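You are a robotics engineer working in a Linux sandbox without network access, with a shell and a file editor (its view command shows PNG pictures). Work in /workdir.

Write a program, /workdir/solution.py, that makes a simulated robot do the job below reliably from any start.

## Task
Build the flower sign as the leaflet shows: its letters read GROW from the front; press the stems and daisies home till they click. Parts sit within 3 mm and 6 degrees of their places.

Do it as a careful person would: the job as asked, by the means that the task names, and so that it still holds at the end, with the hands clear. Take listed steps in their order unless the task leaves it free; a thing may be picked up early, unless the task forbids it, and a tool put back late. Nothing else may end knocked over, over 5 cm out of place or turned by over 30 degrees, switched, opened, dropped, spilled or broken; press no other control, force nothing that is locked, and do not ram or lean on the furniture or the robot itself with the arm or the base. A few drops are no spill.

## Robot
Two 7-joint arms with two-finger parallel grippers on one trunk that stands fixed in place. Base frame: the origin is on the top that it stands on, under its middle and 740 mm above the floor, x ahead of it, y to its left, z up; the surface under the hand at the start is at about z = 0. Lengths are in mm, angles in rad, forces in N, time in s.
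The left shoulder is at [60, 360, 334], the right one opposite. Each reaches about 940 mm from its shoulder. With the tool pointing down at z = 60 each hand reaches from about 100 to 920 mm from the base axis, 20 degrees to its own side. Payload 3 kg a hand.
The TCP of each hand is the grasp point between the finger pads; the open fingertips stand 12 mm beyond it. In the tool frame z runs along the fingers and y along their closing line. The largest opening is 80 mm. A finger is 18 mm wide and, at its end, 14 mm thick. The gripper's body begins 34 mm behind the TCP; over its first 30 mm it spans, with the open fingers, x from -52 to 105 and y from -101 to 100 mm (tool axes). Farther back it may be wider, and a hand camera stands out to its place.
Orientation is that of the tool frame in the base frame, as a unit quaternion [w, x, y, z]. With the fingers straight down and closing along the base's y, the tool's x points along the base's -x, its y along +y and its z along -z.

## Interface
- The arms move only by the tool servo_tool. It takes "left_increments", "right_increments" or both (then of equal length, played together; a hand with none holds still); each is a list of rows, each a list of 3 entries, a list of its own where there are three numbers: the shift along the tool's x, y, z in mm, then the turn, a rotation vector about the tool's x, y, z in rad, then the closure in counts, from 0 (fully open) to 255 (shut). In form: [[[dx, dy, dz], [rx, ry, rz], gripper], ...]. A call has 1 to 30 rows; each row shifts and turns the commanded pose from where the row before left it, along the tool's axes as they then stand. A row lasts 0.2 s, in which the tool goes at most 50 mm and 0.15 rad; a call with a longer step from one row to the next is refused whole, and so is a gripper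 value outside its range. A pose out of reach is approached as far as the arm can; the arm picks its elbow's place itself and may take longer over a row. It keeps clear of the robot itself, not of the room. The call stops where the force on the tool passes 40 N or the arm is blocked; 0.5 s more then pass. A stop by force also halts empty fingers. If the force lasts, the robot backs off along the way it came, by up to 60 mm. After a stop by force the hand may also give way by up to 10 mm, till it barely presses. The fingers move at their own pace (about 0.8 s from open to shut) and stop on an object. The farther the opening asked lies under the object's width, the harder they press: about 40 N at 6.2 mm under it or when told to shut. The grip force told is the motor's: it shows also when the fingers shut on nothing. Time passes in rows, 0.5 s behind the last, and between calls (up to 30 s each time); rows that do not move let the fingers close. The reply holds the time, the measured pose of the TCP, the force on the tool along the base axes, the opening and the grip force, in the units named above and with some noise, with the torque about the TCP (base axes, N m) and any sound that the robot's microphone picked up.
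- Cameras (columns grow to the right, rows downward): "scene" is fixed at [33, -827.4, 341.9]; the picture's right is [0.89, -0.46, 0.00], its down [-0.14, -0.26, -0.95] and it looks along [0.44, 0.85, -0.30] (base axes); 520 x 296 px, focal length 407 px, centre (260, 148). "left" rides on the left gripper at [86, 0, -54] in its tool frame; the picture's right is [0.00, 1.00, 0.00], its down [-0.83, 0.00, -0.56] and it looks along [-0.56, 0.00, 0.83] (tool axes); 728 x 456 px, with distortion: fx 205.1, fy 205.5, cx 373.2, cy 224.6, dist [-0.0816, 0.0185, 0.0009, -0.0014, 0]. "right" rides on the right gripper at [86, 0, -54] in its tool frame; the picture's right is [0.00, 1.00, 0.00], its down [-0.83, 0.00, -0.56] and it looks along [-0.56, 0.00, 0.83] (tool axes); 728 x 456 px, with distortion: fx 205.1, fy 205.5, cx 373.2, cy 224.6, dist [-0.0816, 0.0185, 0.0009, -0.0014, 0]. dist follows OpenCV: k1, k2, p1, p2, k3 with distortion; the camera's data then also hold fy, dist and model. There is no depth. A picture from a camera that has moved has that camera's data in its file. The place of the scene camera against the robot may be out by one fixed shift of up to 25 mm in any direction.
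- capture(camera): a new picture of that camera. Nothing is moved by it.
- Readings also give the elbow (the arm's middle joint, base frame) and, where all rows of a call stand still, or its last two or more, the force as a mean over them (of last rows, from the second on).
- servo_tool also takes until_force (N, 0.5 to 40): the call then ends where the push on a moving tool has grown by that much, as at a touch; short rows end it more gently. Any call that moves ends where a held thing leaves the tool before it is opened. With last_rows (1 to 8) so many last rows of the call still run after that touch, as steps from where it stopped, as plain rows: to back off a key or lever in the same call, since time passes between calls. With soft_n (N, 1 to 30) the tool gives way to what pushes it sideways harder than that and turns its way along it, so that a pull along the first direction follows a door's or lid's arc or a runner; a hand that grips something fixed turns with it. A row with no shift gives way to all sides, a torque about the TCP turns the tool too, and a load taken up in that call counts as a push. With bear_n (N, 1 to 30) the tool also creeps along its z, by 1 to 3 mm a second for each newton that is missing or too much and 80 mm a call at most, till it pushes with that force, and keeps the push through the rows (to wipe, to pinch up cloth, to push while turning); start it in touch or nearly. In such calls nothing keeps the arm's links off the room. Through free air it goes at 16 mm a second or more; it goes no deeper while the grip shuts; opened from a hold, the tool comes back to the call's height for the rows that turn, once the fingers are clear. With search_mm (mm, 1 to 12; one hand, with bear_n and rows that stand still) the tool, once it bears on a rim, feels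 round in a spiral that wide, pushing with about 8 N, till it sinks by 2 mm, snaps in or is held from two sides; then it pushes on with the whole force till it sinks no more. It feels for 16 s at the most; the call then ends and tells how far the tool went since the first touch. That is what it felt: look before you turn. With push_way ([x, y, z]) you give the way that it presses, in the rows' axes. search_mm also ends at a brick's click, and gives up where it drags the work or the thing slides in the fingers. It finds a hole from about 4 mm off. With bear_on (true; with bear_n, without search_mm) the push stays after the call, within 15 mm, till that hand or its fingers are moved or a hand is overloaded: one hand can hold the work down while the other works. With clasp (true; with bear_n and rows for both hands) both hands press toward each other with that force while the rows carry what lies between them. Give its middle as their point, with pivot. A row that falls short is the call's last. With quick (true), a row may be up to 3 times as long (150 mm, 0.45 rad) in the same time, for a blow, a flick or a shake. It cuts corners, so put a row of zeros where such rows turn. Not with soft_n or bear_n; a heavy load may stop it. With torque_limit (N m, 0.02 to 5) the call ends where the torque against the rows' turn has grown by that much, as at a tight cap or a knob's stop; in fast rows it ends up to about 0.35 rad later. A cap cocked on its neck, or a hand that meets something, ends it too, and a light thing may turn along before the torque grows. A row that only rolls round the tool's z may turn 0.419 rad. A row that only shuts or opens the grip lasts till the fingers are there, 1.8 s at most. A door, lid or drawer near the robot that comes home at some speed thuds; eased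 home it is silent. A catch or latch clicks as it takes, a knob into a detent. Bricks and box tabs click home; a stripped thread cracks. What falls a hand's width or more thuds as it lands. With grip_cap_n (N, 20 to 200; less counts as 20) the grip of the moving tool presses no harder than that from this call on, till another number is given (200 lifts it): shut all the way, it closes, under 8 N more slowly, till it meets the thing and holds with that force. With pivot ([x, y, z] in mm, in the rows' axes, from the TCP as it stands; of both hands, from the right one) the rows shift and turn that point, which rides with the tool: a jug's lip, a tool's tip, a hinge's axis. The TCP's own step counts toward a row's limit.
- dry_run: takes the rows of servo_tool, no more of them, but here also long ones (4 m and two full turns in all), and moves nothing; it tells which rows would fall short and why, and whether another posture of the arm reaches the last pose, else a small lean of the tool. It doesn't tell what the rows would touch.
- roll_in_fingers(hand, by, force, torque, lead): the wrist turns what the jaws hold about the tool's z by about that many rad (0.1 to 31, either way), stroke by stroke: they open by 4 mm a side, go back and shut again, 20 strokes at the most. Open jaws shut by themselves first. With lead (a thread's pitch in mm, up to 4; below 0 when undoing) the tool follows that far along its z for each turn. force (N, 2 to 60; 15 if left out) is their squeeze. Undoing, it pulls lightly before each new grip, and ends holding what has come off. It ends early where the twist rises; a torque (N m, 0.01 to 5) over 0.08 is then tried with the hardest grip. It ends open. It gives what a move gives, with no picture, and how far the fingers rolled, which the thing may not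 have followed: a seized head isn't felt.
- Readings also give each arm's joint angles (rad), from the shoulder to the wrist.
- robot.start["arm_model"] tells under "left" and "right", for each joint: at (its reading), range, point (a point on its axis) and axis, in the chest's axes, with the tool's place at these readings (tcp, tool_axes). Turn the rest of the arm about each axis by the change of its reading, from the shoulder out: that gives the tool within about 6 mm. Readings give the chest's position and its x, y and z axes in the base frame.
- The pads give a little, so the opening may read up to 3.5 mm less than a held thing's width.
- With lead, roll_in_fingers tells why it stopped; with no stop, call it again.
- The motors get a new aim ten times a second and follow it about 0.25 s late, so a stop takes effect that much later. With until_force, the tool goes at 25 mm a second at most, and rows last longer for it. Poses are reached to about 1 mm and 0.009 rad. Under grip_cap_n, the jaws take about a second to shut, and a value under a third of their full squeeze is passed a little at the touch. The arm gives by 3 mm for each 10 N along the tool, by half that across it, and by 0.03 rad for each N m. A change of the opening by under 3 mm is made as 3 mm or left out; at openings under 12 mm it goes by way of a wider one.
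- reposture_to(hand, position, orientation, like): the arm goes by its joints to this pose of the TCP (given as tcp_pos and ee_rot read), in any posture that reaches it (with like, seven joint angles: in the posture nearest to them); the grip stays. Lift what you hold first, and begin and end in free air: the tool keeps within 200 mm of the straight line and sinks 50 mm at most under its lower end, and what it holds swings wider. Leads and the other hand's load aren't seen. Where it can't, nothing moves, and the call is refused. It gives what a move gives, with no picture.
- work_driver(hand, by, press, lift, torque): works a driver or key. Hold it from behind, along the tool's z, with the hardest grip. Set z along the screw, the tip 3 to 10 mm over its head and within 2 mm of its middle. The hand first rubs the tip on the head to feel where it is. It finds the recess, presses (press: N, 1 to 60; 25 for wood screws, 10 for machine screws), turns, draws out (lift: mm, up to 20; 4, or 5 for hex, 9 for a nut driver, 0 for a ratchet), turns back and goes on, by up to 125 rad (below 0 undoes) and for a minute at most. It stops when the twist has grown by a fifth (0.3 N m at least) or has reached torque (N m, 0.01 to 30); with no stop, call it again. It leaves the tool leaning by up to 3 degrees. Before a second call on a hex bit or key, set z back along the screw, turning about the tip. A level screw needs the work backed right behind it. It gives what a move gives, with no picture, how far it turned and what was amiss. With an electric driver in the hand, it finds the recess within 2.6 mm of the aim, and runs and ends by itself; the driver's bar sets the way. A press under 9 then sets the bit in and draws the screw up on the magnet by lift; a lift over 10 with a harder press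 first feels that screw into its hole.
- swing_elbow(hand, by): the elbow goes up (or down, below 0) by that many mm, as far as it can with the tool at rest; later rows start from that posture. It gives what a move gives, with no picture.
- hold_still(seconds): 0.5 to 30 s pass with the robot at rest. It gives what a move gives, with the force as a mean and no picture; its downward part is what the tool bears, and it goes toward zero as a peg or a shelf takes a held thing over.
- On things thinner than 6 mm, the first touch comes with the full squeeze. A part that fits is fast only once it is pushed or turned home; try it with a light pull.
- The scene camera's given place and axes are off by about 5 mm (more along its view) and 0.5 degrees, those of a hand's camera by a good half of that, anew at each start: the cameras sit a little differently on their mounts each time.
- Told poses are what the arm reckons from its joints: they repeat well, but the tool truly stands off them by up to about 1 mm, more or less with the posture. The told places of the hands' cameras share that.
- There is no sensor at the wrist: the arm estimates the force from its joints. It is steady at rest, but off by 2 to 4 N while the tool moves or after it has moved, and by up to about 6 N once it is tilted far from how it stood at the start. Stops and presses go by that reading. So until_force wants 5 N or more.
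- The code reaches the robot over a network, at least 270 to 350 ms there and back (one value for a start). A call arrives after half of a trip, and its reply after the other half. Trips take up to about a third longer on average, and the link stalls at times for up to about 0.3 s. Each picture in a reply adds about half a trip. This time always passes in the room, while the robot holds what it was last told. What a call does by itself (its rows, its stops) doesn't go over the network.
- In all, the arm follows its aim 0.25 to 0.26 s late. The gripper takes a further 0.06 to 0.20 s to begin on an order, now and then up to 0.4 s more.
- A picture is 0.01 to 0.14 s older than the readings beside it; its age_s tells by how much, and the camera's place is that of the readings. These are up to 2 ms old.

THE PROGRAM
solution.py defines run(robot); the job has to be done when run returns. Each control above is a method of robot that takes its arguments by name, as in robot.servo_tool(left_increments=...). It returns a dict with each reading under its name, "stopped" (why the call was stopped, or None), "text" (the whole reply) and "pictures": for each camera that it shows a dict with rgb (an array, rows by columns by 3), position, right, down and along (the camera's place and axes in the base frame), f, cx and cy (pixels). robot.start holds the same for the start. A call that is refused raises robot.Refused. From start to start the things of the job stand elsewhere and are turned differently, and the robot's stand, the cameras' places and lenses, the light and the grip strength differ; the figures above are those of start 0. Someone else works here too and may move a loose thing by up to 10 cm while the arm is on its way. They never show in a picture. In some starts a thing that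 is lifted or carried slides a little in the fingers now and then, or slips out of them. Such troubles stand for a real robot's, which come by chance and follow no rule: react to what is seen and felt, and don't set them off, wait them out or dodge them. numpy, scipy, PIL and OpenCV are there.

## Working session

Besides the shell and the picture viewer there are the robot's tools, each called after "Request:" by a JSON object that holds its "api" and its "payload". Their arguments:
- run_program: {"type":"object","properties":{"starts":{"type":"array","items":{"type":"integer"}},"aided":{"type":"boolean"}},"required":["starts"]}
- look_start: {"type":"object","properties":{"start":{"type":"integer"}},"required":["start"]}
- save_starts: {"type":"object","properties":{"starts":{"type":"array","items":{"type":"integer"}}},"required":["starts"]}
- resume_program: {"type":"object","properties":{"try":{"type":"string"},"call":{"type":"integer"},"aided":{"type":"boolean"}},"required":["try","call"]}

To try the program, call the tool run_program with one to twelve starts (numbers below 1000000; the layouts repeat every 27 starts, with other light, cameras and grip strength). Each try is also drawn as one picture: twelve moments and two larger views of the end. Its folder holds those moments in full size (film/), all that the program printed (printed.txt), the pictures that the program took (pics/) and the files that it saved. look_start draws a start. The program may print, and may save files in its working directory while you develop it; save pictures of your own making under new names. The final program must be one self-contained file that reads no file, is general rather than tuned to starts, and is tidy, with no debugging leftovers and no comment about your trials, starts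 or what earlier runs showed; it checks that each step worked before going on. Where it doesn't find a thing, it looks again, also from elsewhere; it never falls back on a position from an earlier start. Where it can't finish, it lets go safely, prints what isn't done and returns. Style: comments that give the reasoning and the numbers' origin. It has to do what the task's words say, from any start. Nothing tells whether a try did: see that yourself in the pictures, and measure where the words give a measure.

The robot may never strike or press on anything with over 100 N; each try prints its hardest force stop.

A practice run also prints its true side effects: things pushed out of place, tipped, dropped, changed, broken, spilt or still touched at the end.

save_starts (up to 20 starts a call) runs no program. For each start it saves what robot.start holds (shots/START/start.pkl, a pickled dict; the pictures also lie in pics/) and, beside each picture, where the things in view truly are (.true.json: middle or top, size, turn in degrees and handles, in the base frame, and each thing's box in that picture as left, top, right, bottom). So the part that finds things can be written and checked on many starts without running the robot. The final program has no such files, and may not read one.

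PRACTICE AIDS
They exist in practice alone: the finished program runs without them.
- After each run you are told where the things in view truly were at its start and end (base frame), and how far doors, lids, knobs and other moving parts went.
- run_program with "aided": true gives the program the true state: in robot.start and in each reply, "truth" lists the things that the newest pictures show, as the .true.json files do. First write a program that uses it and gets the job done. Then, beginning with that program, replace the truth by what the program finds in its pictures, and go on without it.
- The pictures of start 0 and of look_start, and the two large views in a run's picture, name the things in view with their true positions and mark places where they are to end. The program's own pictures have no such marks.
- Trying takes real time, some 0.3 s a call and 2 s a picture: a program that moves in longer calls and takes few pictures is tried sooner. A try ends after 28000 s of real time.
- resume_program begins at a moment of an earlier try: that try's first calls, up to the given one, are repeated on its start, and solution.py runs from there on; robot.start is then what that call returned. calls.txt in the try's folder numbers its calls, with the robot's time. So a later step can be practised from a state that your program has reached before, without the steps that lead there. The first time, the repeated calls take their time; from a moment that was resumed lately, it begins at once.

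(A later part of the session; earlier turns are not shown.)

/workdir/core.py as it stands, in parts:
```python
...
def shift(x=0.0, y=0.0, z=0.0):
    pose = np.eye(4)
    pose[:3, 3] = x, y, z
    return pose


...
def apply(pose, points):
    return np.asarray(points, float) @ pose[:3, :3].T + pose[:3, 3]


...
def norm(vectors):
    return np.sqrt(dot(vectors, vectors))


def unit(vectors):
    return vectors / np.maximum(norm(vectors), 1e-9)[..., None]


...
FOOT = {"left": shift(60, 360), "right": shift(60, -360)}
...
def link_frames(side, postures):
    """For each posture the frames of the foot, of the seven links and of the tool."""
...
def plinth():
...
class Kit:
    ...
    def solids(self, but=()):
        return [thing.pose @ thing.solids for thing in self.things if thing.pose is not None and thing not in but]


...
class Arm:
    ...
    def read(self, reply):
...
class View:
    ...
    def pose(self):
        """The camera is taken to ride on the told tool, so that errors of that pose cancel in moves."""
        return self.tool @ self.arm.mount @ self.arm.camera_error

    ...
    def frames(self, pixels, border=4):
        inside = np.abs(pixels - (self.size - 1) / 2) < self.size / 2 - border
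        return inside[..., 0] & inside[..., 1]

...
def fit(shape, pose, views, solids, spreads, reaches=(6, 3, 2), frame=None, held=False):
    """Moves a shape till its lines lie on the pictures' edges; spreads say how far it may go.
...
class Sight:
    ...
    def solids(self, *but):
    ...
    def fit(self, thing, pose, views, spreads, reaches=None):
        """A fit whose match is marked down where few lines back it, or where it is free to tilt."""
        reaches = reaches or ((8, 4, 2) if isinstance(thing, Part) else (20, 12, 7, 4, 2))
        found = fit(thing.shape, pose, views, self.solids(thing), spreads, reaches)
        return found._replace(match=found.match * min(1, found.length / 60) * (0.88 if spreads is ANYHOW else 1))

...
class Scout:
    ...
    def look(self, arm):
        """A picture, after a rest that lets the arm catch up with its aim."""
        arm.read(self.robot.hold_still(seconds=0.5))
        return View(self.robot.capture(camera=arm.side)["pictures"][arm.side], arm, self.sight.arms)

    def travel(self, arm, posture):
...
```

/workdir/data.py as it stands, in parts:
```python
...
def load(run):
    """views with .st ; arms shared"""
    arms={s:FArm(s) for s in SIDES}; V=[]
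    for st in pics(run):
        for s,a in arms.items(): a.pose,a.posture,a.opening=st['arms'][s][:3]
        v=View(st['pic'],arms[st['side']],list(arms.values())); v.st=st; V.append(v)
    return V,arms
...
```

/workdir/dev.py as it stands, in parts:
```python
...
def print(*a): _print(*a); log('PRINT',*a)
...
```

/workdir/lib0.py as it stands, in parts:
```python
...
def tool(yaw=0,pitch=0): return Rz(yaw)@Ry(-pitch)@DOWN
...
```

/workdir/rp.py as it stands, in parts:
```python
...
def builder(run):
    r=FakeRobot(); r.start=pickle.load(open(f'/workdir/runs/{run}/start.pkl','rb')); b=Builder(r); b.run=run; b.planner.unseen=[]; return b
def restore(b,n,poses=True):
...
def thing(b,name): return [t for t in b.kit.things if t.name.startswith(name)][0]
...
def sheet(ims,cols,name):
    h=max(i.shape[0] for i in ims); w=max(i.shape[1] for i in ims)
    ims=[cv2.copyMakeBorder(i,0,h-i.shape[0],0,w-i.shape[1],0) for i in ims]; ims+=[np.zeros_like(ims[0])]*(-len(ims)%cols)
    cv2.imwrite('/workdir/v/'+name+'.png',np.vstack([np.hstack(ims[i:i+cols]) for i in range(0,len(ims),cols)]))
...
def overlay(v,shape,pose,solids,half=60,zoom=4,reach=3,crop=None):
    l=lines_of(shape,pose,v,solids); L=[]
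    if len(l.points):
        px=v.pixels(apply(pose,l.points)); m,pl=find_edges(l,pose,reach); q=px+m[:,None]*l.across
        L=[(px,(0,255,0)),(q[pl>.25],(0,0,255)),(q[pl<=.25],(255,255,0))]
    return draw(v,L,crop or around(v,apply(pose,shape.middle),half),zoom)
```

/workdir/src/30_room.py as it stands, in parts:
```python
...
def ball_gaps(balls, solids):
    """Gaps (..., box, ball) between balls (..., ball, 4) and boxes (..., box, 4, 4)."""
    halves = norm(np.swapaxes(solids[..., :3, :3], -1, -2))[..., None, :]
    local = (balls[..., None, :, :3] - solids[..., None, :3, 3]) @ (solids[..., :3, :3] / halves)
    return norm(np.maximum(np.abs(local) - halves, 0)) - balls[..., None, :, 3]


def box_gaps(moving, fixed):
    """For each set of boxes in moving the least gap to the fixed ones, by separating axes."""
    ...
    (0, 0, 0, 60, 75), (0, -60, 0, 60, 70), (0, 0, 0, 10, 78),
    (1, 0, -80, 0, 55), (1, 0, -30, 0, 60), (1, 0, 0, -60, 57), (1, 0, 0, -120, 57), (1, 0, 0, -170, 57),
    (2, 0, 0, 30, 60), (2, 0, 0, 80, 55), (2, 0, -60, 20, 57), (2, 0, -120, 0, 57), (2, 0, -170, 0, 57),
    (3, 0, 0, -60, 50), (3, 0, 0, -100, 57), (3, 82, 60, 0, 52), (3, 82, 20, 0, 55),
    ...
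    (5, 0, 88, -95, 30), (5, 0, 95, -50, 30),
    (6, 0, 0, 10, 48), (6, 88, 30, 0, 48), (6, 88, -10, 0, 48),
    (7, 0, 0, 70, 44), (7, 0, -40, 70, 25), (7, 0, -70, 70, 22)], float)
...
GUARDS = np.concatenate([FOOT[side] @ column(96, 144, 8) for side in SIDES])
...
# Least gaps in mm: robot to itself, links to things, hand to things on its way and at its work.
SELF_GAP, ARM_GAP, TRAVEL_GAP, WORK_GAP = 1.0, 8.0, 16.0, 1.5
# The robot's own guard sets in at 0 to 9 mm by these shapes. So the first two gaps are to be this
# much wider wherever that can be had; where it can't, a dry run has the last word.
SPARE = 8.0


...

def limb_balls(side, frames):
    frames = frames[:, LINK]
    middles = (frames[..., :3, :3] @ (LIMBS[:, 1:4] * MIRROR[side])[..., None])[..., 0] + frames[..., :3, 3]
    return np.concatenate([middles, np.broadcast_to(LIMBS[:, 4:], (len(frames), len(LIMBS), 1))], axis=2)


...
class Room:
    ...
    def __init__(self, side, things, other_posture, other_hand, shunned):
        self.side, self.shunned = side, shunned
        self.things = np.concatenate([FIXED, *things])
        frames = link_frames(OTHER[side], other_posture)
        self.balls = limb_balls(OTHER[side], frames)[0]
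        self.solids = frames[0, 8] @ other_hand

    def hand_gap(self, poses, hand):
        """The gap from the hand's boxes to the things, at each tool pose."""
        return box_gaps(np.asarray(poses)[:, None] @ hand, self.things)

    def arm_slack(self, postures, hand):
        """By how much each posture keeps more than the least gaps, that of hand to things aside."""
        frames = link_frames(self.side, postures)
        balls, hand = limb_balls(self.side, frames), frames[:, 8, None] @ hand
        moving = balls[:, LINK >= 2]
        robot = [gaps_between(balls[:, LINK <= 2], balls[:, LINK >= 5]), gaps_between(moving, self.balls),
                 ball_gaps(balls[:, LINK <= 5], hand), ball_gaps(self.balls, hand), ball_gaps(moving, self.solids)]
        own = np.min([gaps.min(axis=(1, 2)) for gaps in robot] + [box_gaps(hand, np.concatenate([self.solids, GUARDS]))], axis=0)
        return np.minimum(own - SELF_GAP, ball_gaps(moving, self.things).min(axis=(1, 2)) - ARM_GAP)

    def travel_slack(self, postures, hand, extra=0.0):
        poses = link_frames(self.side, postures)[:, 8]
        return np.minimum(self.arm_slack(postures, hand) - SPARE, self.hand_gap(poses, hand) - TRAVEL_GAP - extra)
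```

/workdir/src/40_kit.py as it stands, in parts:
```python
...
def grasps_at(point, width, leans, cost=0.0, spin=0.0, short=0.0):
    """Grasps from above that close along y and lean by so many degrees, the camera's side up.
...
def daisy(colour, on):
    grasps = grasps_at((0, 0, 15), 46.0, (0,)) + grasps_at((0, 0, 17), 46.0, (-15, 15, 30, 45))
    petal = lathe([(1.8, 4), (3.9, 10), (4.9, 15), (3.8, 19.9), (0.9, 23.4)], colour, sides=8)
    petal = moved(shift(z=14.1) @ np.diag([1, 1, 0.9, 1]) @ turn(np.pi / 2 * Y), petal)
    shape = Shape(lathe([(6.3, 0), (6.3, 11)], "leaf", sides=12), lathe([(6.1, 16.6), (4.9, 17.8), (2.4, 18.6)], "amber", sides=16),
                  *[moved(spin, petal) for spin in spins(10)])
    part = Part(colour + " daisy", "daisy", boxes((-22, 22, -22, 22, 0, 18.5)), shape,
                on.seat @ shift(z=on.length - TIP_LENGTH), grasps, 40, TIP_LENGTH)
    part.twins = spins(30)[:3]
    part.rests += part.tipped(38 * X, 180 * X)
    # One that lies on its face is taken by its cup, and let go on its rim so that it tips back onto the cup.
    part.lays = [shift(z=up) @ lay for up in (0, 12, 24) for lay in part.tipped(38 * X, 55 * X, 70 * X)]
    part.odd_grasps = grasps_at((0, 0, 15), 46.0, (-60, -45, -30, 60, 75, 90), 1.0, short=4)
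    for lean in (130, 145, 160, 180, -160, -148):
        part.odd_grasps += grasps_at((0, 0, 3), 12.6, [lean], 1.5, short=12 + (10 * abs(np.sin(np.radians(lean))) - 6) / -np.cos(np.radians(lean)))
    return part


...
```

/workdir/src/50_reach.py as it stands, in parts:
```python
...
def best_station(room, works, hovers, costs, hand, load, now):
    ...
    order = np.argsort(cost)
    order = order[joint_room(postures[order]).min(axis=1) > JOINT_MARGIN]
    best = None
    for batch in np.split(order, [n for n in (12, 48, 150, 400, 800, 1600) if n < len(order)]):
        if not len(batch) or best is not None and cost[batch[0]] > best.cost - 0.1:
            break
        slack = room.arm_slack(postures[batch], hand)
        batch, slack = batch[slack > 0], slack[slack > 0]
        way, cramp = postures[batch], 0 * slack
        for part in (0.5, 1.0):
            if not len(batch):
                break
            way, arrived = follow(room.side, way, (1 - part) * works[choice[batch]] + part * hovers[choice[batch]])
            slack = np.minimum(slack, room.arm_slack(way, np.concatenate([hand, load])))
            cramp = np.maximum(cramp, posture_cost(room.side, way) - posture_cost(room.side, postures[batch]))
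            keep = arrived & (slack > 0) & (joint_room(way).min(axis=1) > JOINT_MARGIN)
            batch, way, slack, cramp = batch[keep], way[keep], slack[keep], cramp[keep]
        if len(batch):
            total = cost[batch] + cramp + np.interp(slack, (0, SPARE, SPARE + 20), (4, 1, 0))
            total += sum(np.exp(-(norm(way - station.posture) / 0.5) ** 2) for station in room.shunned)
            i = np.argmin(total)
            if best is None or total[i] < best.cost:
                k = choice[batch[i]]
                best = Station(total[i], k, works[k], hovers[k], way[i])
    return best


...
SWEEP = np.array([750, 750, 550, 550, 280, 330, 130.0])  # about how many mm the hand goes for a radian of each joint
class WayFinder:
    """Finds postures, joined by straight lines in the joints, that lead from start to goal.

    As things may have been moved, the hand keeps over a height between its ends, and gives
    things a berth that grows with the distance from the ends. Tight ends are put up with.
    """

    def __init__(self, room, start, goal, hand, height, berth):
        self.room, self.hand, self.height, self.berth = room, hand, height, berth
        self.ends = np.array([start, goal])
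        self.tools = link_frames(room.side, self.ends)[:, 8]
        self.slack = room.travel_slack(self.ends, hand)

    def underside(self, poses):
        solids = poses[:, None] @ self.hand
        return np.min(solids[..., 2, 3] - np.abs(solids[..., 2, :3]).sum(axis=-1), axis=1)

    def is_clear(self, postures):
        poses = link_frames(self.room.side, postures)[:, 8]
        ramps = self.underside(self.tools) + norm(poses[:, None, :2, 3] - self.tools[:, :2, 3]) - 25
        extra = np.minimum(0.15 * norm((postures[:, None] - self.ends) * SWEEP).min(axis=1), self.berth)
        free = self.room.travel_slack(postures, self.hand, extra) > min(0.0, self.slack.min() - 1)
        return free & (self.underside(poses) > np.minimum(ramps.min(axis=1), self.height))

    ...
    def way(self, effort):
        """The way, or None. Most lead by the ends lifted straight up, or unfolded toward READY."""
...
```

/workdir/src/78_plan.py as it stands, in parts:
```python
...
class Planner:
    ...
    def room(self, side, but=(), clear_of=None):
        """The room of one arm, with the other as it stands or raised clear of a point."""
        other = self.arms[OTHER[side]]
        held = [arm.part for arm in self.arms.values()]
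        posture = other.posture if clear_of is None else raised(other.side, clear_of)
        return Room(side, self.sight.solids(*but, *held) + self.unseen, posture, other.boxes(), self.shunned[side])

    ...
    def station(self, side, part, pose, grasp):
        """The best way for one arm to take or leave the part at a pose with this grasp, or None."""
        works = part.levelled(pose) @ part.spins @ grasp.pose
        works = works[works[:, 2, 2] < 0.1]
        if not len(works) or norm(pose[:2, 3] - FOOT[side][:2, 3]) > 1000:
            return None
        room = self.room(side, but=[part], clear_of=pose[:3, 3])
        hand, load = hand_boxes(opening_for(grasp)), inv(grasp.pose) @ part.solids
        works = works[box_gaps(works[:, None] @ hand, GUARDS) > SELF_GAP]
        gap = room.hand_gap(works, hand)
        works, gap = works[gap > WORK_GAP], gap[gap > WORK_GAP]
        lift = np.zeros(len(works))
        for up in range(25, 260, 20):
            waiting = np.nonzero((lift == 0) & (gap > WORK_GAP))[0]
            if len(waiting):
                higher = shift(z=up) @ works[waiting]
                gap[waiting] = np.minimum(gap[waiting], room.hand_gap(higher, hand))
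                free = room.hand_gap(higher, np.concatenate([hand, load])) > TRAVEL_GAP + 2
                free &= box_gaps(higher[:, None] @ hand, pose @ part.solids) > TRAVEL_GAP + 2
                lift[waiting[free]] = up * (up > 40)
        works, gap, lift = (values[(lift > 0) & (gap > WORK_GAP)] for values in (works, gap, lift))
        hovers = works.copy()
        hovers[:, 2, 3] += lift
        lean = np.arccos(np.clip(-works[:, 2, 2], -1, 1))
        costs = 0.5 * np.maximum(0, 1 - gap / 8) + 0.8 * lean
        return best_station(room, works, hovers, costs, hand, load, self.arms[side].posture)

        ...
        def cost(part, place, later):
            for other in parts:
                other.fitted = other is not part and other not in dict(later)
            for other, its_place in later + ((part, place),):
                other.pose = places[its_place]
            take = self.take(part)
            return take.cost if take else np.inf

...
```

```bash
cd /workdir; cat > t43.py <<'EOF'
from rp import *
ims=[]
for run,ns in (('024_start78',(81,82)),('024_start60',(87,88))):
    b=builder(run)
    for n in ns:
        v=restore(b,n); p=v.arm.part; pose=v.tool@v.arm.hold
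        ims.append(overlay(v,p.shape,pose,b.sight.solids(p),half=80,zoom=3))
        st=thing(b,'long stem'); 
        f=fit(st.shape,b.kit.plinth.pose@st.seat,[v],b.sight.solids(st),[1.5,1.5,.3,.02,.02,1e-3],(6,3,2),held=True)
        print(run,n,'stem',f.match,f.length,apply(f.pose,[0,0,133])-apply(b.kit.plinth.pose@st.seat,[0,0,133]),[ (t['centre'],t['tilt']) for t in v.st['truth'] if t['name']=='long stem'], apply(b.kit.plinth.pose@st.seat,[0,0,66.5]))
sheet(ims,4,'a')
EOF
OMP_NUM_THREADS=1 python3 t43.py
```

```text
024_start78 81 stem 0.5449730328554103 101 [ 0.36  0.58 -0.01] [([404.0, -176.0, 80.0], 0)] [ 402.17 -176.69   79.5 ]
024_start78 82 stem 0.6014049761646225 79 [ 0.59 -2.01 -0.  ] [([404.0, -176.0, 80.0], 0)] [ 400.84 -173.63   79.5 ]
024_start60 87 stem 0.6543517284027967 96 [-0.4  -1.85 -0.03] [([331.0, 80.0, 80.0], 0)] [331.61  80.54  79.5 ]
024_start60 88 stem 0.8110319981702472 78 [ 0.69 -2.93 -0.01] [([331.0, 80.0, 80.0], 0)] [331.49  83.94  79.5 ]
```

View /workdir/v/a.png

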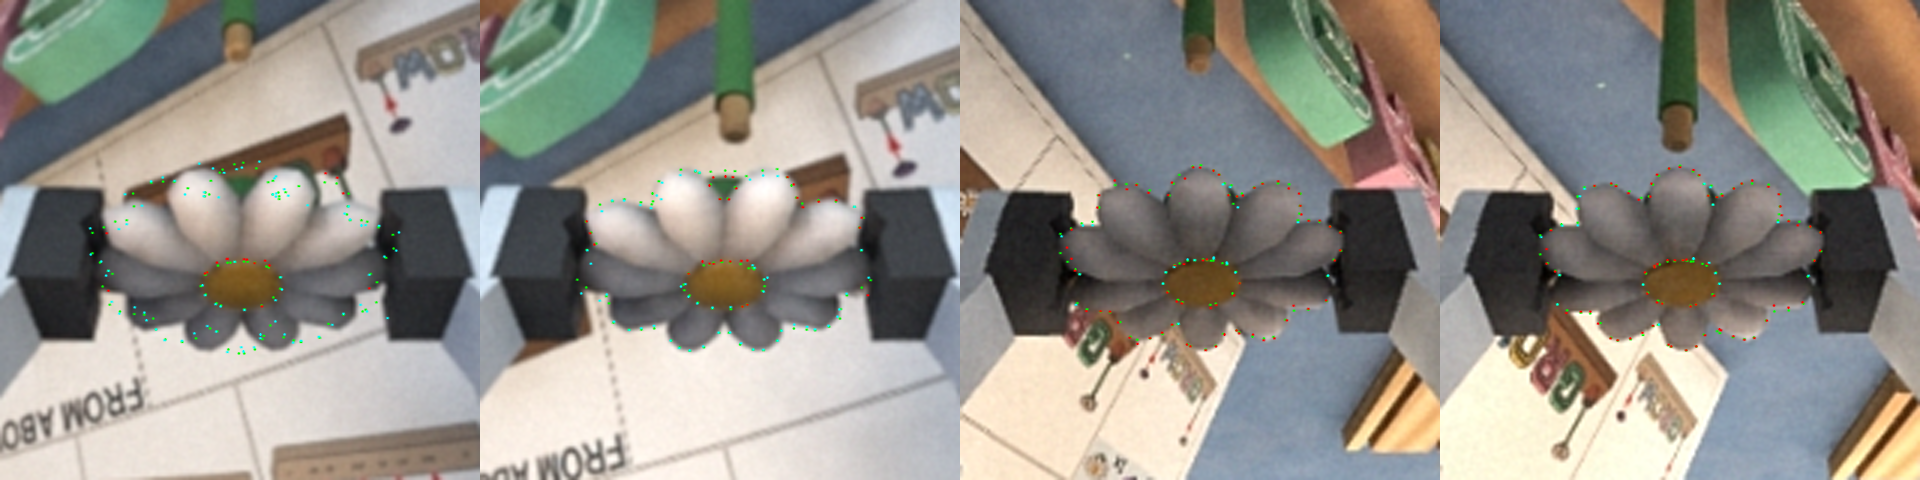

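```bash
cd /workdir; cat t_plan.py; cat truthkit.py; cat t37.py | head -50; cat t38.py | head -40
```

```text
import time,glob,sys,pickle
exec(''.join(open(f).read() for f in sorted(glob.glob('src/[0-7]*.py')))+open('truthkit.py').read())
np.set_printoptions(precision=2,suppress=True,linewidth=200)
class Fake: pass
def planner(s):
    r=Fake(); r.start=pickle.load(open(f'shots/{s}/start.pkl','rb')); kit=Kit(); arms={x:Arm(r,x) for x in SIDES}
    set_truth(kit,layout_truth(s)); P=Planner(kit,arms,Sight(kit,list(arms.values())))
    P.unseen=[]
    pts=np.array([t.pose[:2,3] for t in kit.things if t.pose is not None]+[FOOT[x][:2,3] for x in SIDES],np.float32); hull=cv2.convexHull(pts)
    P.bare_table=np.array([(x,y,0) for x in range(0,700,40) for y in range(-900,900,40) if cv2.pointPolygonTest(hull,(x,y),True)>-40],float)
    return P
def desc(t): return '%s%s%.0f%s %.1f'%(t.side[0],'w' if t.grasp.width>50 else '',np.degrees(np.arcsin(t.grasp.pose[2,0])),'@' if abs(t.grasp.pose[0,3])>9 else '',t.cost)
if __name__=='__main__':
  for s in map(int,sys.argv[1].split(',')):
    P=planner(s); kit=P.kit; t0=time.time(); out=[]
    for step in kit.steps:
        todo=[p for p in step if p.pose is not None]
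        if not todo: continue
        try: todo=P.order(todo)
        except Trouble as e: out.append('**%s**'%[p.name for p in todo])
        for part in todo:
            for n in range(3):
                take=P.take(part)
                if take is None: out.append('**%s**'%part.name); part.fitted=True; break
                part.pose=pose_of(take.spot); part.fitted=take.spot.is_seat
                out.append(part.name[:1]+part.name[12:13]+' '+desc(take)+('' if part.fitted else ' RELAY'+(take.spot.base.name[0] if take.spot.base else '')))
                if part.fitted: break
    print(s,' | '.join(out),'%.0fs'%(time.time()-t0),[p.name for p in kit.things if p.pose is None] or '',flush=True)
import json, pickle
def layout_truth(s):
    T={}
    for c in ['scene','left','right']:
        for t in json.load(open(f'/workdir/shots/{s}/pics/000_{c}.true.json'))['things']:
            T[(t['name'],tuple(t['centre']))]=t
    return list(T.values())
def set_truth(kit,things,fill=True):
    g=lambda n:[t for t in things if t['name']==n]
    def P(t,dz=0): return on_table(t['centre'][0],t['centre'][1],np.radians(t['yaw']),t['foot_top_z'][0]+dz)
    for th,n in ((kit.plinth,'sign plinth'),(kit.letter_holder,'letter holder'),(kit.flower_holder,'flower holder'),(kit.leaflet,'leaflet'),(kit.stems[0],'long stem'),(kit.stems[1],'short stem')):
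        if g(n): th.pose=P(g(n)[0])
    for th,n in zip(kit.letters,('gee','ar','oh','double-u')):
        if g(n+' letter'): th.pose=P(g(n+' letter')[0]); th.pose[2,3]=g(n+' letter')[0]['centre'][2]-32
    for ths,n in ((kit.pots,'little pot'),(kit.daisies,'daisy head')):
        for th,t in zip(ths,g(n)): th.pose=P(t)
    if fill:
        if kit.letter_holder.pose is None: kit.letter_holder.pose=kit.letters[1].pose@shift(-47,35,-21)
        if kit.letters[2].pose is None: kit.letters[2].pose=kit.letter_holder.pose@shift(-47,-35,21)
        if kit.flower_holder.pose is None and kit.stems[0].pose is not None: kit.flower_holder.pose=kit.stems[0].pose@shift(-40,-40,-8)
        if kit.stems[0].pose is None and kit.flower_holder.pose is not None:
            kit.stems[0].pose=kit.flower_holder.pose@shift(40,40,8); kit.stems[1].pose=kit.flower_holder.pose@shift(-40,40,8)
from rp import *
import re
def events(run):
    st=pickle.load(open(f'runs/{run}/start.pkl','rb')); q={s:np.array(st[s+'_joint angles']) for s in SIDES}; w={s:80 for s in SIDES}
    for line in open(f'runs/{run}/log.txt'):
        m=re.match(r"\s+#(\d+) [\d.]+ (repos|servo) \{(.*?)\} .* w ([\d.]+) .* q \[(.*?)\]",line)
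        if m:
            s='left' if 'left' in m[3] else 'right'; q[s]=np.array(m[5].split(),float); w[s]=float(m[4])
            yield int(m[1]),s,'blocked' if 'blocked' in line else 'ok',dict(q),dict(w),line
        m=re.match(r"\s+#(\d+) dry (.) (.*fall short.*)",line)
        if m: yield int(m[1]),{'l':'left','r':'right'}[m[2]],'dry',dict(q),dict(w),m[3]
def pairs(s,q,w):
    fr=link_frames(s,q[s]); B=limb_balls(s,fr)[0]; H=fr[0,8]@hand_boxes(w[s])
    fo=link_frames(OTHER[s],q[OTHER[s]]); Bo=limb_balls(OTHER[s],fo)[0]; Ho=fo[0,8]@hand_boxes(w[OTHER[s]])
    out=[]
    def add(n,g,ra,rb):
        i,j=np.unravel_index(np.argmin(g),g.shape); out.append((g[i,j],f'{n} {ra[i]}-{rb[j]}'))
    N=np.array([f'L{l}.{i}' for i,l in enumerate(LINK)]); hn=[f'h{i}' for i in range(9)]
    add('self',gaps_between(B[LINK<=2],B[LINK>=5]),N[LINK<=2],N[LINK>=5])
    add('other',gaps_between(B[LINK>=2],Bo),N[LINK>=2],N)
    add('ownhand',ball_gaps(B[LINK<=5],H),hn,N[LINK<=5])
    add('hand-other',ball_gaps(Bo,H),hn,N)
    add('limb-ohand',ball_gaps(B[LINK>=2],Ho),hn,N[LINK>=2])
    add('limb-mast',ball_gaps(B[LINK>=2],FIXED[1:]),range(20),N[LINK>=2])
    add('limb-guard',ball_gaps(B[LINK>=4],GUARDS),range(20),N[LINK>=4])
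    g=box_gaps(H[:,None],GUARDS); out.append((g.min(),f'hand-guard h{g.argmin()}'))
    g=box_gaps(H[:,None],FIXED[1:]); out.append((g.min(),f'hand-mast h{g.argmin()}'))
    return ', '.join('%s %.0f'%(n,g) for g,n in sorted(out)[:3])
if __name__=='__main__':
  for run in sorted(glob.glob('runs/024*')):
    run=run[5:]
    for n,s,kind,q,w,txt in events(run):
        if kind!='ok':
            m=re.search(r"meet ([^;]*); short by ([\d.]+)",txt)
            print(run[9:],n,s[0],kind,m and m.groups(),q[s],tool_pose(s,q[s])[:3,3].round(),pairs(s,q,w))
from t37 import *
rows=[]
for run in sorted(glob.glob('runs/024*')+glob.glob('runs/022*')):
    run=run[5:]
    for n,s,kind,q,w,txt in events(run):
        if kind=='ok':
            p=pairs(s,q,w); g=float(p.split(',')[0].split()[-1])
            if g<20: rows.append((' '.join(p.split(',')[0].split()[:2]),'repos' in txt[:25],g,run[9:],n))
import collections
S=collections.defaultdict(list)
for k,rep,g,run,n in rows: S[k,rep].append((g,run,n))
for k in sorted(S): print(k,len(S[k]),sorted(S[k])[:4])
```

```bash
cd /workdir; python3 - <<'EOF'
import re
def sub(f,a,b,n=1):
    s=open('src/'+f).read(); assert s.count(a)>=1,(f,a); assert n==0 or s.count(a)==n,(f,a,s.count(a)); open('src/'+f,'w').write(s.replace(a,b))
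sub('30_room.py','''(1, 0, -80, 0, 55), (1, 0, -30, 0, 60), (1, 0, 0, -60, 57), (1, 0, 0, -120, 57), (1, 0, 0, -170, 57),
    (2, 0, 0, 30, 60), (2, 0, 0, 80, 55), (2, 0, -60, 20, 57),''','''(1, 0, -88, 0, 65), (1, 0, -30, 0, 66), (1, 0, 0, -60, 60), (1, 0, 0, -120, 60), (1, 0, 0, -170, 60),
    (2, 0, 0, 30, 66), (2, 0, 0, 88, 65), (2, 0, -60, 20, 57),''')
sub('30_room.py','(6, 0, 0, 10, 48), (6, 88, 30, 0, 48), (6, 88, -10, 0, 48),','(6, 0, 0, 10, 51), (6, 88, 30, 0, 51), (6, 88, -10, 0, 51),')
sub('30_room.py','''SELF_GAP, ARM_GAP, TRAVEL_GAP, WORK_GAP = 1.0, 8.0, 16.0, 1.5
# The robot's own guard sets in at 0 to 9 mm by these shapes. So the first two gaps are to be this
# much wider wherever that can be had; where it can't, a dry run has the last word.
SPARE = 8.0
''','''SELF_GAP, ARM_GAP, TRAVEL_GAP, WORK_GAP = -2.0, 6.0, 16.0, 1.5
# By these shapes the robot's guard stops a servo move at a gap of -2 to 4 mm, and refuses a change
# of posture under 14 mm. So the first two gaps are to be this much wider wherever that can be had.
SPARE = 16.0
''')
sub('30_room.py','''def limb_balls(''','''def as_guarded(hand):
    """The robot's guard takes the palm, the small box and the fingers for larger than they look."""
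    extra = np.pad([5.0, 0, 8, 0, 0, 8, 8, 8, 8], (0, len(hand) - 9))[:, None]
    return hand * np.pad(1 + extra / norm(np.swapaxes(hand[:, :3, :3], 1, 2)), ((0, 0), (0, 1)), constant_values=1)[:, None]


def limb_balls(''')
sub('30_room.py','''        self.solids = frames[0, 8] @ other_hand
''','''        self.solids = frames[0, 8] @ as_guarded(other_hand)
''')
sub('30_room.py','''frames[:, 8, None] @ hand
        moving''','''frames[:, 8, None] @ as_guarded(hand)
        moving''')
sub('30_room.py','''    def travel_slack(self, postures, hand, extra=0.0):
        poses = link_frames(self.side, postures)[:, 8]
        return np.minimum(self.arm_slack(postures, hand) - SPARE, self.hand_gap(poses, hand) - TRAVEL_GAP - extra)
''','''    def travel_slack(self, postures, hand):
        poses = link_frames(self.side, postures)[:, 8]
        return np.minimum(self.arm_slack(postures, hand) - SPARE, self.hand_gap(poses, hand) - TRAVEL_GAP)
''')
sub('50_reach.py','''        extra = np.minimum(0.15 * norm((postures[:, None] - self.ends) * SWEEP).min(axis=1), self.berth)
        free = self.room.travel_slack(postures, self.hand, extra) > min(0.0, self.slack.min() - 1)
''','''        wanted = np.minimum(self.slack - 2, 0) + self.widening * norm((postures[:, None] - self.ends) * SWEEP)
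        free = self.room.travel_slack(postures, self.hand) > np.minimum(wanted.min(axis=1), self.berth)
''')
sub('50_reach.py','''    As things may have been moved, the hand keeps over a height between its ends, and gives
    things a berth that grows with the distance from the ends. Tight ends are put up with.
    """

    def __init__(self, room, start, goal, hand, height, berth):
        self.room, self.hand, self.height, self.berth = room, hand, height, berth
''','''    As things may have been moved, the hand keeps over a height between its ends. Tight ends are
    put up with, but from there the gaps are to widen till they have a berth to spare.
    """

    def __init__(self, room, start, goal, hand, height, widening, berth):
        self.room, self.hand, self.height, self.widening, self.berth = room, hand, height, widening, berth
''')
sub('50_reach.py','''        way, cramp = postures[batch], 0 * slack
''','''        way, cramp, last = postures[batch], 0 * slack, slack
''')
sub('50_reach.py','''            slack = np.minimum(slack, room.arm_slack(way, np.concatenate([hand, load])))
''','''            last = room.arm_slack(way, np.concatenate([hand, load]))
            slack = np.minimum(slack, last)
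''')
sub('50_reach.py','''            batch, way, slack, cramp = batch[keep], way[keep], slack[keep], cramp[keep]
''','''            batch, way, slack, cramp, last = (values[keep] for values in (batch, way, slack, cramp, last))
''')
sub('50_reach.py','''            total = cost[batch] + cramp + np.interp(slack, (0, SPARE, SPARE + 20), (4, 1, 0))
''','''            total = cost[batch] + cramp + np.interp(slack, (0, 7, 22), (4, 1, 0))
            total += np.interp(last, (SPARE - 6, SPARE, SPARE + 6), (3, 0.5, 0))
''')
sub('78_plan.py','''box_gaps(works[:, None] @ hand, GUARDS) > SELF_GAP''','''box_gaps(works[:, None] @ as_guarded(hand), GUARDS) > SELF_GAP''')
sub('78_plan.py','''        lift = np.zeros(len(works))
''','''        lift = np.zeros(len(works))
        # Near an arm's foot the hand hovers a little farther out, where the guard lets it travel.
        aside = shift(*sum(30 * unit(way) * (norm(way) < 260) for way in (pose[:2, 3] - foot[:2, 3] for foot in FOOT.values())))
''')
sub('78_plan.py','''                free = room.hand_gap(higher, np.concatenate([hand, load])) > TRAVEL_GAP + 2
                free &= box_gaps(higher[:, None] @ hand, pose @ part.solids) > TRAVEL_GAP + 2
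''','''                free = np.ones(len(waiting), bool)
                for hovers in np.unique([higher, aside @ higher], axis=0):
                    free &= room.hand_gap(hovers, np.concatenate([hand, load])) > TRAVEL_GAP + 2
                    free &= box_gaps(hovers[:, None] @ hand, pose @ part.solids) > TRAVEL_GAP + 2
''')
sub('78_plan.py','''        hovers = works.copy()
''','''        hovers = aside @ works
''')
sub('40_kit.py','''grasps_at((0, 0, 17), 46.0, (-15, 15, 30, 45))''','''grasps_at((0, 0, 17), 46.0, (-24, -15, 15, 30, 45, 52))''')
EOF
(OMP_NUM_THREADS=1 python3 t_plan.py 0,1,2,3,4,5,6,7,8,9,10,11,12,13 > o1.txt 2>&1 &  OMP_NUM_THREADS=1 python3 t_plan.py 14,15,16,17,18,19,20,21,22,23,24,25,26 > o2.txt 2>&1; wait); cat o1.txt o2.txt | cut -c1-260
```

```text
0 G r0 0.4 | R r0 0.2 | W l0 0.8 | O r0 0.5 | l r15 0.8 | s l0 0.2 | pl r45 2.7 | ps l45 1.8 | w r0 1.0 | p l0 0.7 10s 
1 W l30@ 2.2 | O l45 1.7 | R l0 2.1 | G l0 1.1 | l l0 0.2 | ps r15 1.0 | pl l45 1.8 | p l52 2.6 | w l0 0.8 9s ['short stem']
2 G l24 1.3 | R r0 0.6 | O l0 0.7 | W l0 0.2 | l r0 0.7 | s l0 0.2 | pl r45 2.3 | ps r45 1.8 | w r0 0.5 | p l0 0.5 10s 
3 G r-12 2.5 RELAYp | G r0@ 1.4 | O l35 1.5 | W l12 1.0 | R l55 3.9 RELAYl | R r24 1.8 | l r0 0.8 | s l0 0.2 | pl l45 2.4 | ps l45 1.9 | w r0 0.7 | p r0 0.8 34s 
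4 W l75@ 4.0 | O l45 1.9 | R l35 1.4 | G l0 1.3 | s l45 2.0 | l l0 0.3 | ps l45 2.0 | pl r45 1.7 | w l0 0.8 18s ['purple daisy']
5 W l0 0.9 | G r0 0.4 | O r0 1.0 | R r0 1.3 | s l0 0.7 | l r15 0.7 | ps r45 1.9 | pl r45 2.4 | p l0 0.6 | w l0 4.6 19s 
6 W l0 1.9 | O l24 1.5 | R l24 1.0 | G l0 0.7 | s r-15 1.2 | l l0 0.2 | ps l45 1.6 | pl r45 1.7 | p l30 1.9 | w r0 0.4 12s 
7 W l30@ 2.4 | O l45 1.7 | R l75@ 4.1 | G l0 1.8 | pl r30 1.1 | w r0 0.6 19s ['flower holder', 'long stem', 'short stem', 'pot for the short stem', 'purple daisy']
8 R lw-15 2.6 | O l30@ 2.3 | G l15@ 3.3 | W l0 0.5 | l r30 1.3 | s r30 1.0 | pl r45 2.5 | ps r45 1.6 | w r30 1.8 | p r15 1.3 11s 
9 G r0 2.9 RELAYp | G rw0 1.9 | R l60@ 2.9 | O r-12 1.2 | W l24 1.3 | l r15 0.9 | s r0 0.4 | pl l60 2.8 | ps l45 1.5 | w r15 0.9 | p r0 0.6 14s 
10 G r-12 1.2 | R r0 0.6 | O l0 0.9 | W l0 0.2 | l r15 0.8 | s l0 0.3 | pl r45 2.2 | ps l52 2.2 | w r0 0.7 | p l0 0.7 10s 
11 G r-12 1.2 | R r0 0.7 | O l24 1.6 | W l0 0.8 | l l30 1.6 | s l0 0.2 | pl r45 2.4 | ps r45 1.8 | w r0 0.5 | p l0 0.5 11s 
12 R l24 2.7 | G l45 2.9 | O l24 1.6 | W l-24 1.0 | l r-15 1.1 | s r0 0.1 | pl l45 1.9 | ps l45 1.7 | w l-24 1.8 | p r0 0.5 27s 
13 G l0 0.6 | R l0 0.7 | O l0 0.7 | W l0 0.2 | pl r-15 1.3 | ps l52 2.1 | w l0 1.0 | p r0 0.6 9s ['flower holder', 'long stem', 'short stem']
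14 W r0@ 1.5 | O r0 0.6 | R r0 0.4 | G r0 0.5 | s r0 0.5 | l r0 0.3 | ps r38 5.3 | pl l45 3.4 | p r0 0.8 | w r0 0.5 18s 
15 G l0 2.4 | R l45 3.3 | O l35 1.6 | W l24 1.0 | l r-15 1.2 | s r0 0.1 | **['pot for the long stem']** | **pot for the long stem** | **['white daisy', 'purple daisy']** | **white daisy** | p r0 0.5 8s ['pot for the short stem']
16 G l24 1.3 | R r0 0.6 | W l0 0.5 | O l0 1.1 | l r15 1.1 | s l0 0.3 | pl r0 3.1 RELAY | pl r45 2.1 | ps r45 1.9 | w r0 0.7 | p l30 1.8 10s 
17 O rw-15 3.0 | W l0 1.7 | G r0 0.4 | R r0@ 1.2 | s l0 0.6 | l r0 0.2 | ps r0 3.3 RELAY | ps r38 2.3 | pl l0 2.9 RELAY | pl l45 1.9 | **['white daisy', 'purple daisy']** | **white daisy** | p l0 0.6 20s 
18 R lw-30 3.9 | G l35 4.9 RELAYp | G l60@ 3.9 | O l35 1.9 | W l24 1.2 | l l30 1.5 | s r0 0.1 | pl l45 1.8 | w l30 1.8 | p r0 0.6 34s ['pot for the short stem']
19 G r12 1.1 | R r35 2.3 | O l12 0.9 | W l0 0.5 | pl r15 0.9 | ps l-15 0.8 | w r0 1.2 | p l0 0.5 9s ['flower holder', 'long stem', 'short stem']
20 G l0 3.9 RELAYp | G rw-15 2.9 | R l60@ 5.1 | O l35 1.9 | W l24 1.2 | l l45 1.8 | s r0 0.1 | pl l45 1.9 | w r30 2.3 25s ['pot for the short stem', 'purple daisy']
21 W r0 0.4 | G r0 0.7 | O r0 0.1 | R r0 0.2 | s r0 0.3 | l r0 0.6 | ps l38 2.4 | pl l45 1.6 | p r30 2.7 | w l0 0.4 9s 
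22 G l0 0.9 | R l-12 1.0 | O r24 1.4 | W r0 0.7 | l r30 1.2 | s r0 0.6 | pl r45 1.6 | ps r45 1.4 | w r15 1.5 10s ['purple daisy']
23 G r0 0.5 | W l0 1.0 | R r0 0.5 | O r12 1.0 | l r30 1.4 | s l0 0.4 | **['pot for the long stem', 'pot for the short stem']** | **pot for the long stem** | ps l38 2.0 | w r0 0.8 | p l-15 1.6 19s 
24 G r0 0.2 | W r0 0.4 | R r0 0.1 | O r0 0.1 | s r0 0.4 | l r0 0.5 | ps l45 1.4 | pl r60 4.1 | p l0 1.2 | w l0 0.6 10s 
25 R l12 4.9 RELAY | R rw0 1.9 | G l-35 5.1 RELAYp | G l75@ 4.1 | O l45 2.1 | W l35 1.3 | l r30 1.4 | s r0 0.2 | pl l45 1.8 | ps l45 1.7 | w r-15 1.5 33s ['purple daisy']
26 G l0 1.8 | R l35 1.4 | O l12 1.0 | W l0 0.3 | l r30 1.4 | s l0 0.2 | pl l45 2.2 | ps l45 2.1 | w r0 0.7 | p r0 0.6 10s 
```

```bash
cd /workdir; sed -i 's/H=fr\[0,8\]@hand_boxes(w\[s\])/H=fr[0,8]@as_guarded(hand_boxes(w[s]))/; s/Ho=fo\[0,8\]@hand_boxes(w\[OTHER\[s\]\])/Ho=fo[0,8]@as_guarded(hand_boxes(w[OTHER[s]]))/' t37.py; OMP_NUM_THREADS=1 python3 t38.py | cut -c1-200; OMP_NUM_THREADS=1 python3 t37.py | cut -c1-250 | head -40
```

```text
('hand-guard h0', False) 44 [(-6.0, '57', 127), (-3.0, '57', 130), (-3.0, '57', 133), (4.0, '57', 134)]
('hand-guard h0', True) 7 [(3.0, '55', 585), (3.0, '57', 123), (4.0, '55', 601), (12.0, '61', 128)]
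('hand-guard h2', False) 3 [(-5.0, '55', 449), (-3.0, '55', 551), (2.0, '55', 446)]
('hand-guard h2', True) 13 [(-3.0, '55', 434), (-1.0, '55', 598), (0.0, '55', 441), (0.0, '55', 519)]
('hand-guard h3', False) 3 [(14.0, '74', 143), (14.0, '74', 146), (14.0, '74', 149)]
('hand-guard h3', True) 1 [(18.0, '74', 139)]
('hand-guard h5', True) 1 [(10.0, '69', 304)]
('hand-guard h7', False) 12 [(-9.0, '69', 315), (-7.0, '69', 319), (-7.0, '69', 322), (-5.0, '69', 325)]
('hand-guard h7', True) 3 [(-4.0, '69', 314), (4.0, '78', 291), (4.0, '78', 303)]
('hand-mast h0', False) 31 [(-3.0, '58', 372), (-2.0, '71', 411), (-0.0, '69', 380), (1.0, '58', 378)]
('hand-mast h0', True) 3 [(12.0, '69', 375), (17.0, '74', 441), (19.0, '72', 470)]
('hand-mast h1', False) 6 [(9.0, '60', 462), (11.0, '60', 465), (11.0, '60', 468), (12.0, '72', 419)]
('hand-mast h3', False) 10 [(2.0, '74', 501), (2.0, '74', 504), (3.0, '60', 402), (5.0, '60', 403)]
('hand-mast h5', False) 13 [(5.0, '61', 354), (5.0, '61', 361), (6.0, '55', 376), (7.0, '55', 373)]
('hand-mast h5', True) 2 [(12.0, '55', 368), (13.0, '29', 271)]
('hand-mast h6', True) 1 [(16.0, '61', 353)]
('hand-other h0-L1.3', True) 1 [(18.0, '78', 210)]
('hand-other h0-L1.4', True) 2 [(1.0, '60', 350), (18.0, '61', 434)]
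('hand-other h0-L2.9', True) 1 [(1.0, '27', 191)]
('hand-other h1-L1.3', True) 3 [(2.0, '27', 107), (6.0, '27', 103), (12.0, '78', 197)]
('hand-other h2-L2.9', False) 1 [(0.0, '55', 498)]
('hand-other h2-L2.9', True) 1 [(-4.0, '55', 501)]
('hand-other h2-L4.17', True) 1 [(19.0, '74', 171)]
('limb-ohand h1-L2.9', False) 1 [(-2.0, '58', 326)]
('limb-ohand h1-L2.9', True) 4 [(0.0, '58', 323), (2.0, '58', 321), (6.0, '72', 567), (7.0, '58', 319)]
('limb-ohand h3-L2.8', True) 1 [(11.0, '74', 572)]
('limb-ohand h3-L2.9', False) 1 [(3.0, '74', 579)]
('limb-ohand h3-L2.9', True) 2 [(6.0, '74', 576), (8.0, '74', 574)]
('other L2.9-L5.22', True) 1 [(9.0, '55', 457)]
('other L5.22-L2.9', False) 9 [(-4.0, '55', 472), (-3.0, '55', 464), (-3.0, '55', 467), (-2.0, '55', 475)]
('other L5.22-L2.9', True) 4 [(-3.0, '55', 460), (3.0, '55', 406), (15.0, '55', 404), (19.0, '55', 538)]
('other L5.22-L3.15', False) 1 [(18.0, '69', 241)]
('ownhand h0-L1.3', True) 1 [(13.0, '72', 209)]
('ownhand h0-L2.9', True) 1 [(-7.0, '74', 222)]
('ownhand h1-L1.3', True) 3 [(13.0, '61', 127), (14.0, '61', 140), (15.0, '55', 55)]
('ownhand h3-L1.3', False) 3 [(11.0, '55', 65), (12.0, '55', 62), (19.0, '72', 526)]
('ownhand h3-L1.3', True) 4 [(2.0, '60', 353), (8.0, '55', 59), (17.0, '74', 509), (19.0, '72', 516)]
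('ownhand h3-L2.9', False) 6 [(13.0, '58', 108), (13.0, '58', 111), (16.0, '58', 210), (16.0, '74', 269)]
('ownhand h3-L2.9', True) 5 [(-2.0, '69', 313), (11.0, '58', 91), (16.0, '74', 258), (16.0, '74', 273)]
('ownhand h7-L1.3', True) 1 [(13.0, '74', 522)]
('self L1.3-L5.26', False) 2 [(18.0, '72', 282), (18.0, '72', 283)]
('self L1.3-L5.26', True) 1 [(17.0, '71', 87)]
('self L1.3-L5.27', False) 2 [(-1.0, '78', 368), (14.0, '74', 216)]
('self L1.3-L5.27', True) 5 [(-1.0, '78', 365), (6.0, '78', 363), (11.0, '78', 384), (12.0, '71', 70)]
('self L1.3-L6.29', False) 5 [(13.0, '74', 86), (13.0, '74', 87), (13.0, '74', 88), (15.0, '74', 81)]
('self L1.3-L6.29', True) 6 [(-12.0, '55', 141), (-8.0, '74', 73), (5.0, '72', 127), (10.0, '61', 167)]
('self L1.3-L6.30', False) 5 [(7.0, '69', 66), (9.0, '74', 90), (15.0, '74', 78), (17.0, '55', 154)]
('self L1.3-L6.30', True) 3 [(-11.0, '72', 105), (9.0, '74', 74), (18.0, '72', 106)]
('self L2.9-L5.21', False) 5 [(12.0, '74', 267), (13.0, '74', 266), (15.0, '74', 262), (15.0, '74', 265)]
('self L2.9-L5.26', False) 7 [(15.0, '74', 302), (16.0, '60', 107), (16.0, '60', 108), (16.0, '74', 301)]
('self L2.9-L5.27', False) 2 [(10.0, '55', 609), (14.0, '60', 104)]
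('self L2.9-L6.29', False) 14 [(-1.0, '55', 515), (3.0, '74', 112), (6.0, '74', 111), (7.0, '74', 109)]
('self L2.9-L6.29', True) 10 [(-8.0, '55', 529), (-2.0, '55', 527), (-0.0, '55', 605), (1.0, '61', 352)]
('self L2.9-L6.30', False) 3 [(5.0, '74', 113), (5.0, '74', 131), (17.0, '69', 82)]
('self L2.9-L6.30', True) 8 [(-10.0, '74', 134), (6.0, '74', 96), (7.0, '74', 115), (12.0, '69', 85)]
('self L2.9-L7.33', True) 1 [(11.0, '69', 96)]
27 193 r dry ('the other arm', '7.0') [ 0.35 -0.2   1.    2.21  0.27  1.15  0.74] [134. 124. 317.] hand-other h0-L2.9 1, hand-guard h0 40, hand-mast h0 40
27 375 r dry ("the robot's body", '3.0') [-0.01 -0.99  1.36  2.84  2.65 -0.1  -0.33] [ 321. -136.  285.] self L2.9-L6.29 6, hand-guard h0 40, hand-mast h0 40
55 408 l dry ("the robot's body", '8.0') [ 1.54  0.55 -0.17  1.99  0.51  0.52 -1.53] [ 178. -259.   97.] other L5.22-L2.9 3, hand-guard h2 7, hand-mast h0 40
55 421 r dry ("the robot's body", '5.0') [ 1.28  0.21 -0.78  2.86 -2.54 -0.35 -0.81] [ 173. -240.   75.] hand-guard h2 13, hand-mast h0 40, ownhand h1-L5.21 42
55 432 l dry ("the robot's body", '7.0') [ 0.9   0.56  0.47  1.99 -0.35  0.49 -0.48] [ 184. -271.  125.] hand-guard h0 18, hand-other h2-L1.7 35, hand-mast h0 40
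55 438 l dry ("the robot's body", '7.0') [ 0.92  0.64  0.46  1.95 -0.2   0.54 -1.  ] [ 171. -264.   88.] hand-guard h2 -3, hand-other h2-L1.7 38, hand-mast h0 40
55 456 l dry ("the robot's body", '15.0') [ 1.48  0.68 -0.11  1.94  0.35  0.6  -1.3 ] [ 171. -230.   26.] hand-guard h2 17, hand-other h2-L0.0 38, hand-mast h0 40
55 503 l dry ('the other arm', '12.0') [ 0.98  0.38  0.42  1.91  0.01  0.94 -1.07] [ 160. -242.  212.] hand-other h2-L2.9 -4, other L7.31-L2.9 19, hand-guard h0 40
55 522 r dry ("the robot's body", '6.0') [ 0.01  0.21  1.02  2.9   2.48 -0.4   1.13] [ 182. -268.   83.] hand-guard h2 0, self L2.9-L6.29 27, hand-mast h0 40
55 531 r dry ("the robot's body", '8.0') [ 0.37 -0.56  1.4   2.9   2.58 -0.29  1.24] [ 201. -131.  192.] self L2.9-L6.29 -8, hand-guard h0 40, hand-mast h0 40
55 543 l blocked None [ 1.93  0.53 -0.63  1.87  0.7   0.95 -1.93] [ 158. -263.  174.] hand-guard h5 15, other L5.22-L2.9 18, hand-other h2-L1.6 24
55 553 l dry ("the robot's body", '10.0') [ 1.4   0.6   0.    2.01  0.36  0.4  -1.07] [ 167. -258.   65.] hand-guard h2 -3, hand-other h2-L0.0 33, other L5.22-L2.9 35
55 572 l dry ("the robot's body", '8.0') [-2.49 -0.78 -2.43  1.96 -0.6   0.55 -0.67] [ 173. -254.   69.] hand-guard h2 7, hand-mast h0 40, ownhand h1-L5.21 42
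55 592 r dry ("the robot's body", '3.0') [ 0.73  0.2  -0.37  2.84 -2.7  -0.37 -0.21] [ 176. -263.   77.] hand-guard h2 -0, hand-mast h0 40, ownhand h2-L1.7 41
55 600 r dry ("the robot's body", '2.0') [ 1.46  0.33 -0.89  2.85 -2.52 -0.38 -0.93] [ 165. -258.   65.] hand-guard h2 -1, ownhand h2-L0.0 36, hand-mast h0 40
55 611 r dry ("the robot's body", '4.0') [-1.22 -0.33  1.74  2.89 -2.33 -0.42 -0.99] [ 189. -236.   85.] self L2.9-L5.27 10, hand-guard h2 26, hand-mast h0 40
69 68 l dry ("the robot's body", '12.0') [ 1.03 -0.65 -1.19  2.81  2.73 -0.48 -0.64] [292. 351. 171.] self L1.3-L6.30 7, ownhand h1-L1.3 30, hand-guard h0 40
69 306 r blocked None [ 1.76  0.41 -0.27  2.13  1.11  0.19 -1.2 ] [158. 266. 166.] hand-guard h5 10, other L5.22-L2.9 10, hand-other h5-L1.7 36
```

```bash
cd /workdir; cat > ed.py <<'EOF'
def sub(f,a,b,n=1):
    s=open('/workdir/src/'+f).read(); assert s.count(a)>=1,(f,a); assert n==0 or s.count(a)==n,(f,a,s.count(a)); open('/workdir/src/'+f,'w').write(s.replace(a,b))
EOF
python3 - <<'EOF'
from ed import sub
sub('30_room.py','''SELF_GAP, ARM_GAP, TRAVEL_GAP, WORK_GAP = -2.0, 6.0, 16.0, 1.5
# By these shapes the robot's guard stops a servo move at a gap of -2 to 4 mm, and refuses a change
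# of posture under 14 mm. So the first two gaps are to be this much wider wherever that can be had.
SPARE = 16.0
''','''SELF_GAP, ARM_GAP, TRAVEL_GAP, WORK_GAP = -10.0, 8.0, 16.0, 1.5
# The shapes only roughly match those of the robot's own guard: it stops a servo move at a gap of
# -10 to 5 mm, where a dry run has the last word, and refuses a change of posture under 14 mm.
SPARE = 14.0 - SELF_GAP
''')
sub('30_room.py','''        return np.minimum(own - SELF_GAP, ball_gaps(moving, self.things).min(axis=(1, 2)) - ARM_GAP)''',
'''        # The gap to things is better known than that to the guard, so a millimetre there counts double.
        return np.minimum(own - SELF_GAP, 2 * (ball_gaps(moving, self.things).min(axis=(1, 2)) - ARM_GAP))''')
sub('50_reach.py','np.interp(slack, (0, 7, 22), (4, 1, 0))','np.interp(slack, (0, 8, 15, 30), (7, 4, 1, 0))')
sub('50_reach.py','np.interp(last, (SPARE - 6, SPARE, SPARE + 6), (3, 0.5, 0))','np.interp(last - SPARE, (-8, 0, 6), (2, 0.5, 0))')
EOF
cat > mklay.py <<'EOF'
# full layouts from the survey views of dev runs
import pickle,glob,re,json
L={}
for run in sorted(glob.glob('runs/02[0-9]_*')+glob.glob('runs/0[3-9][0-9]_*')):
    s=int(run.split('start')[1]); 
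    fs=sorted(glob.glob(run+'/view00[0-5].pkl'))
    if len(fs)<6: continue
    T={}
    for f in fs:
        for t in pickle.load(open(f,'rb'))['truth'] or []:
            if not any(k[0]==t['name'] and (t['name'] not in ('little pot','daisy head') or max(abs(a-b) for a,b in zip(k[1],t['centre']))<5) for k in T): T[t['name'],tuple(t['centre'])]=t
    if len(T)>len(L.get(s%27,[])): L[s%27]=list(T.values())
pickle.dump(L,open('layouts.pkl','wb')); print({k:len(v) for k,v in sorted(L.items())})
print(L[0][8])
EOF
python3 mklay.py
```

```text
{0: 15, 1: 15, 2: 15, 3: 15, 4: 14, 6: 14, 7: 15, 15: 14, 17: 15, 18: 14, 20: 14, 23: 16, 24: 16}
{'name': 'daisy head', 'centre': [317.0, -392.0, 9.0], 'size': [46.0, 46.0, 17.0], 'yaw': 162.0, 'tilt': 0, 'foot_top_z': [0.0, 17.0]}
```

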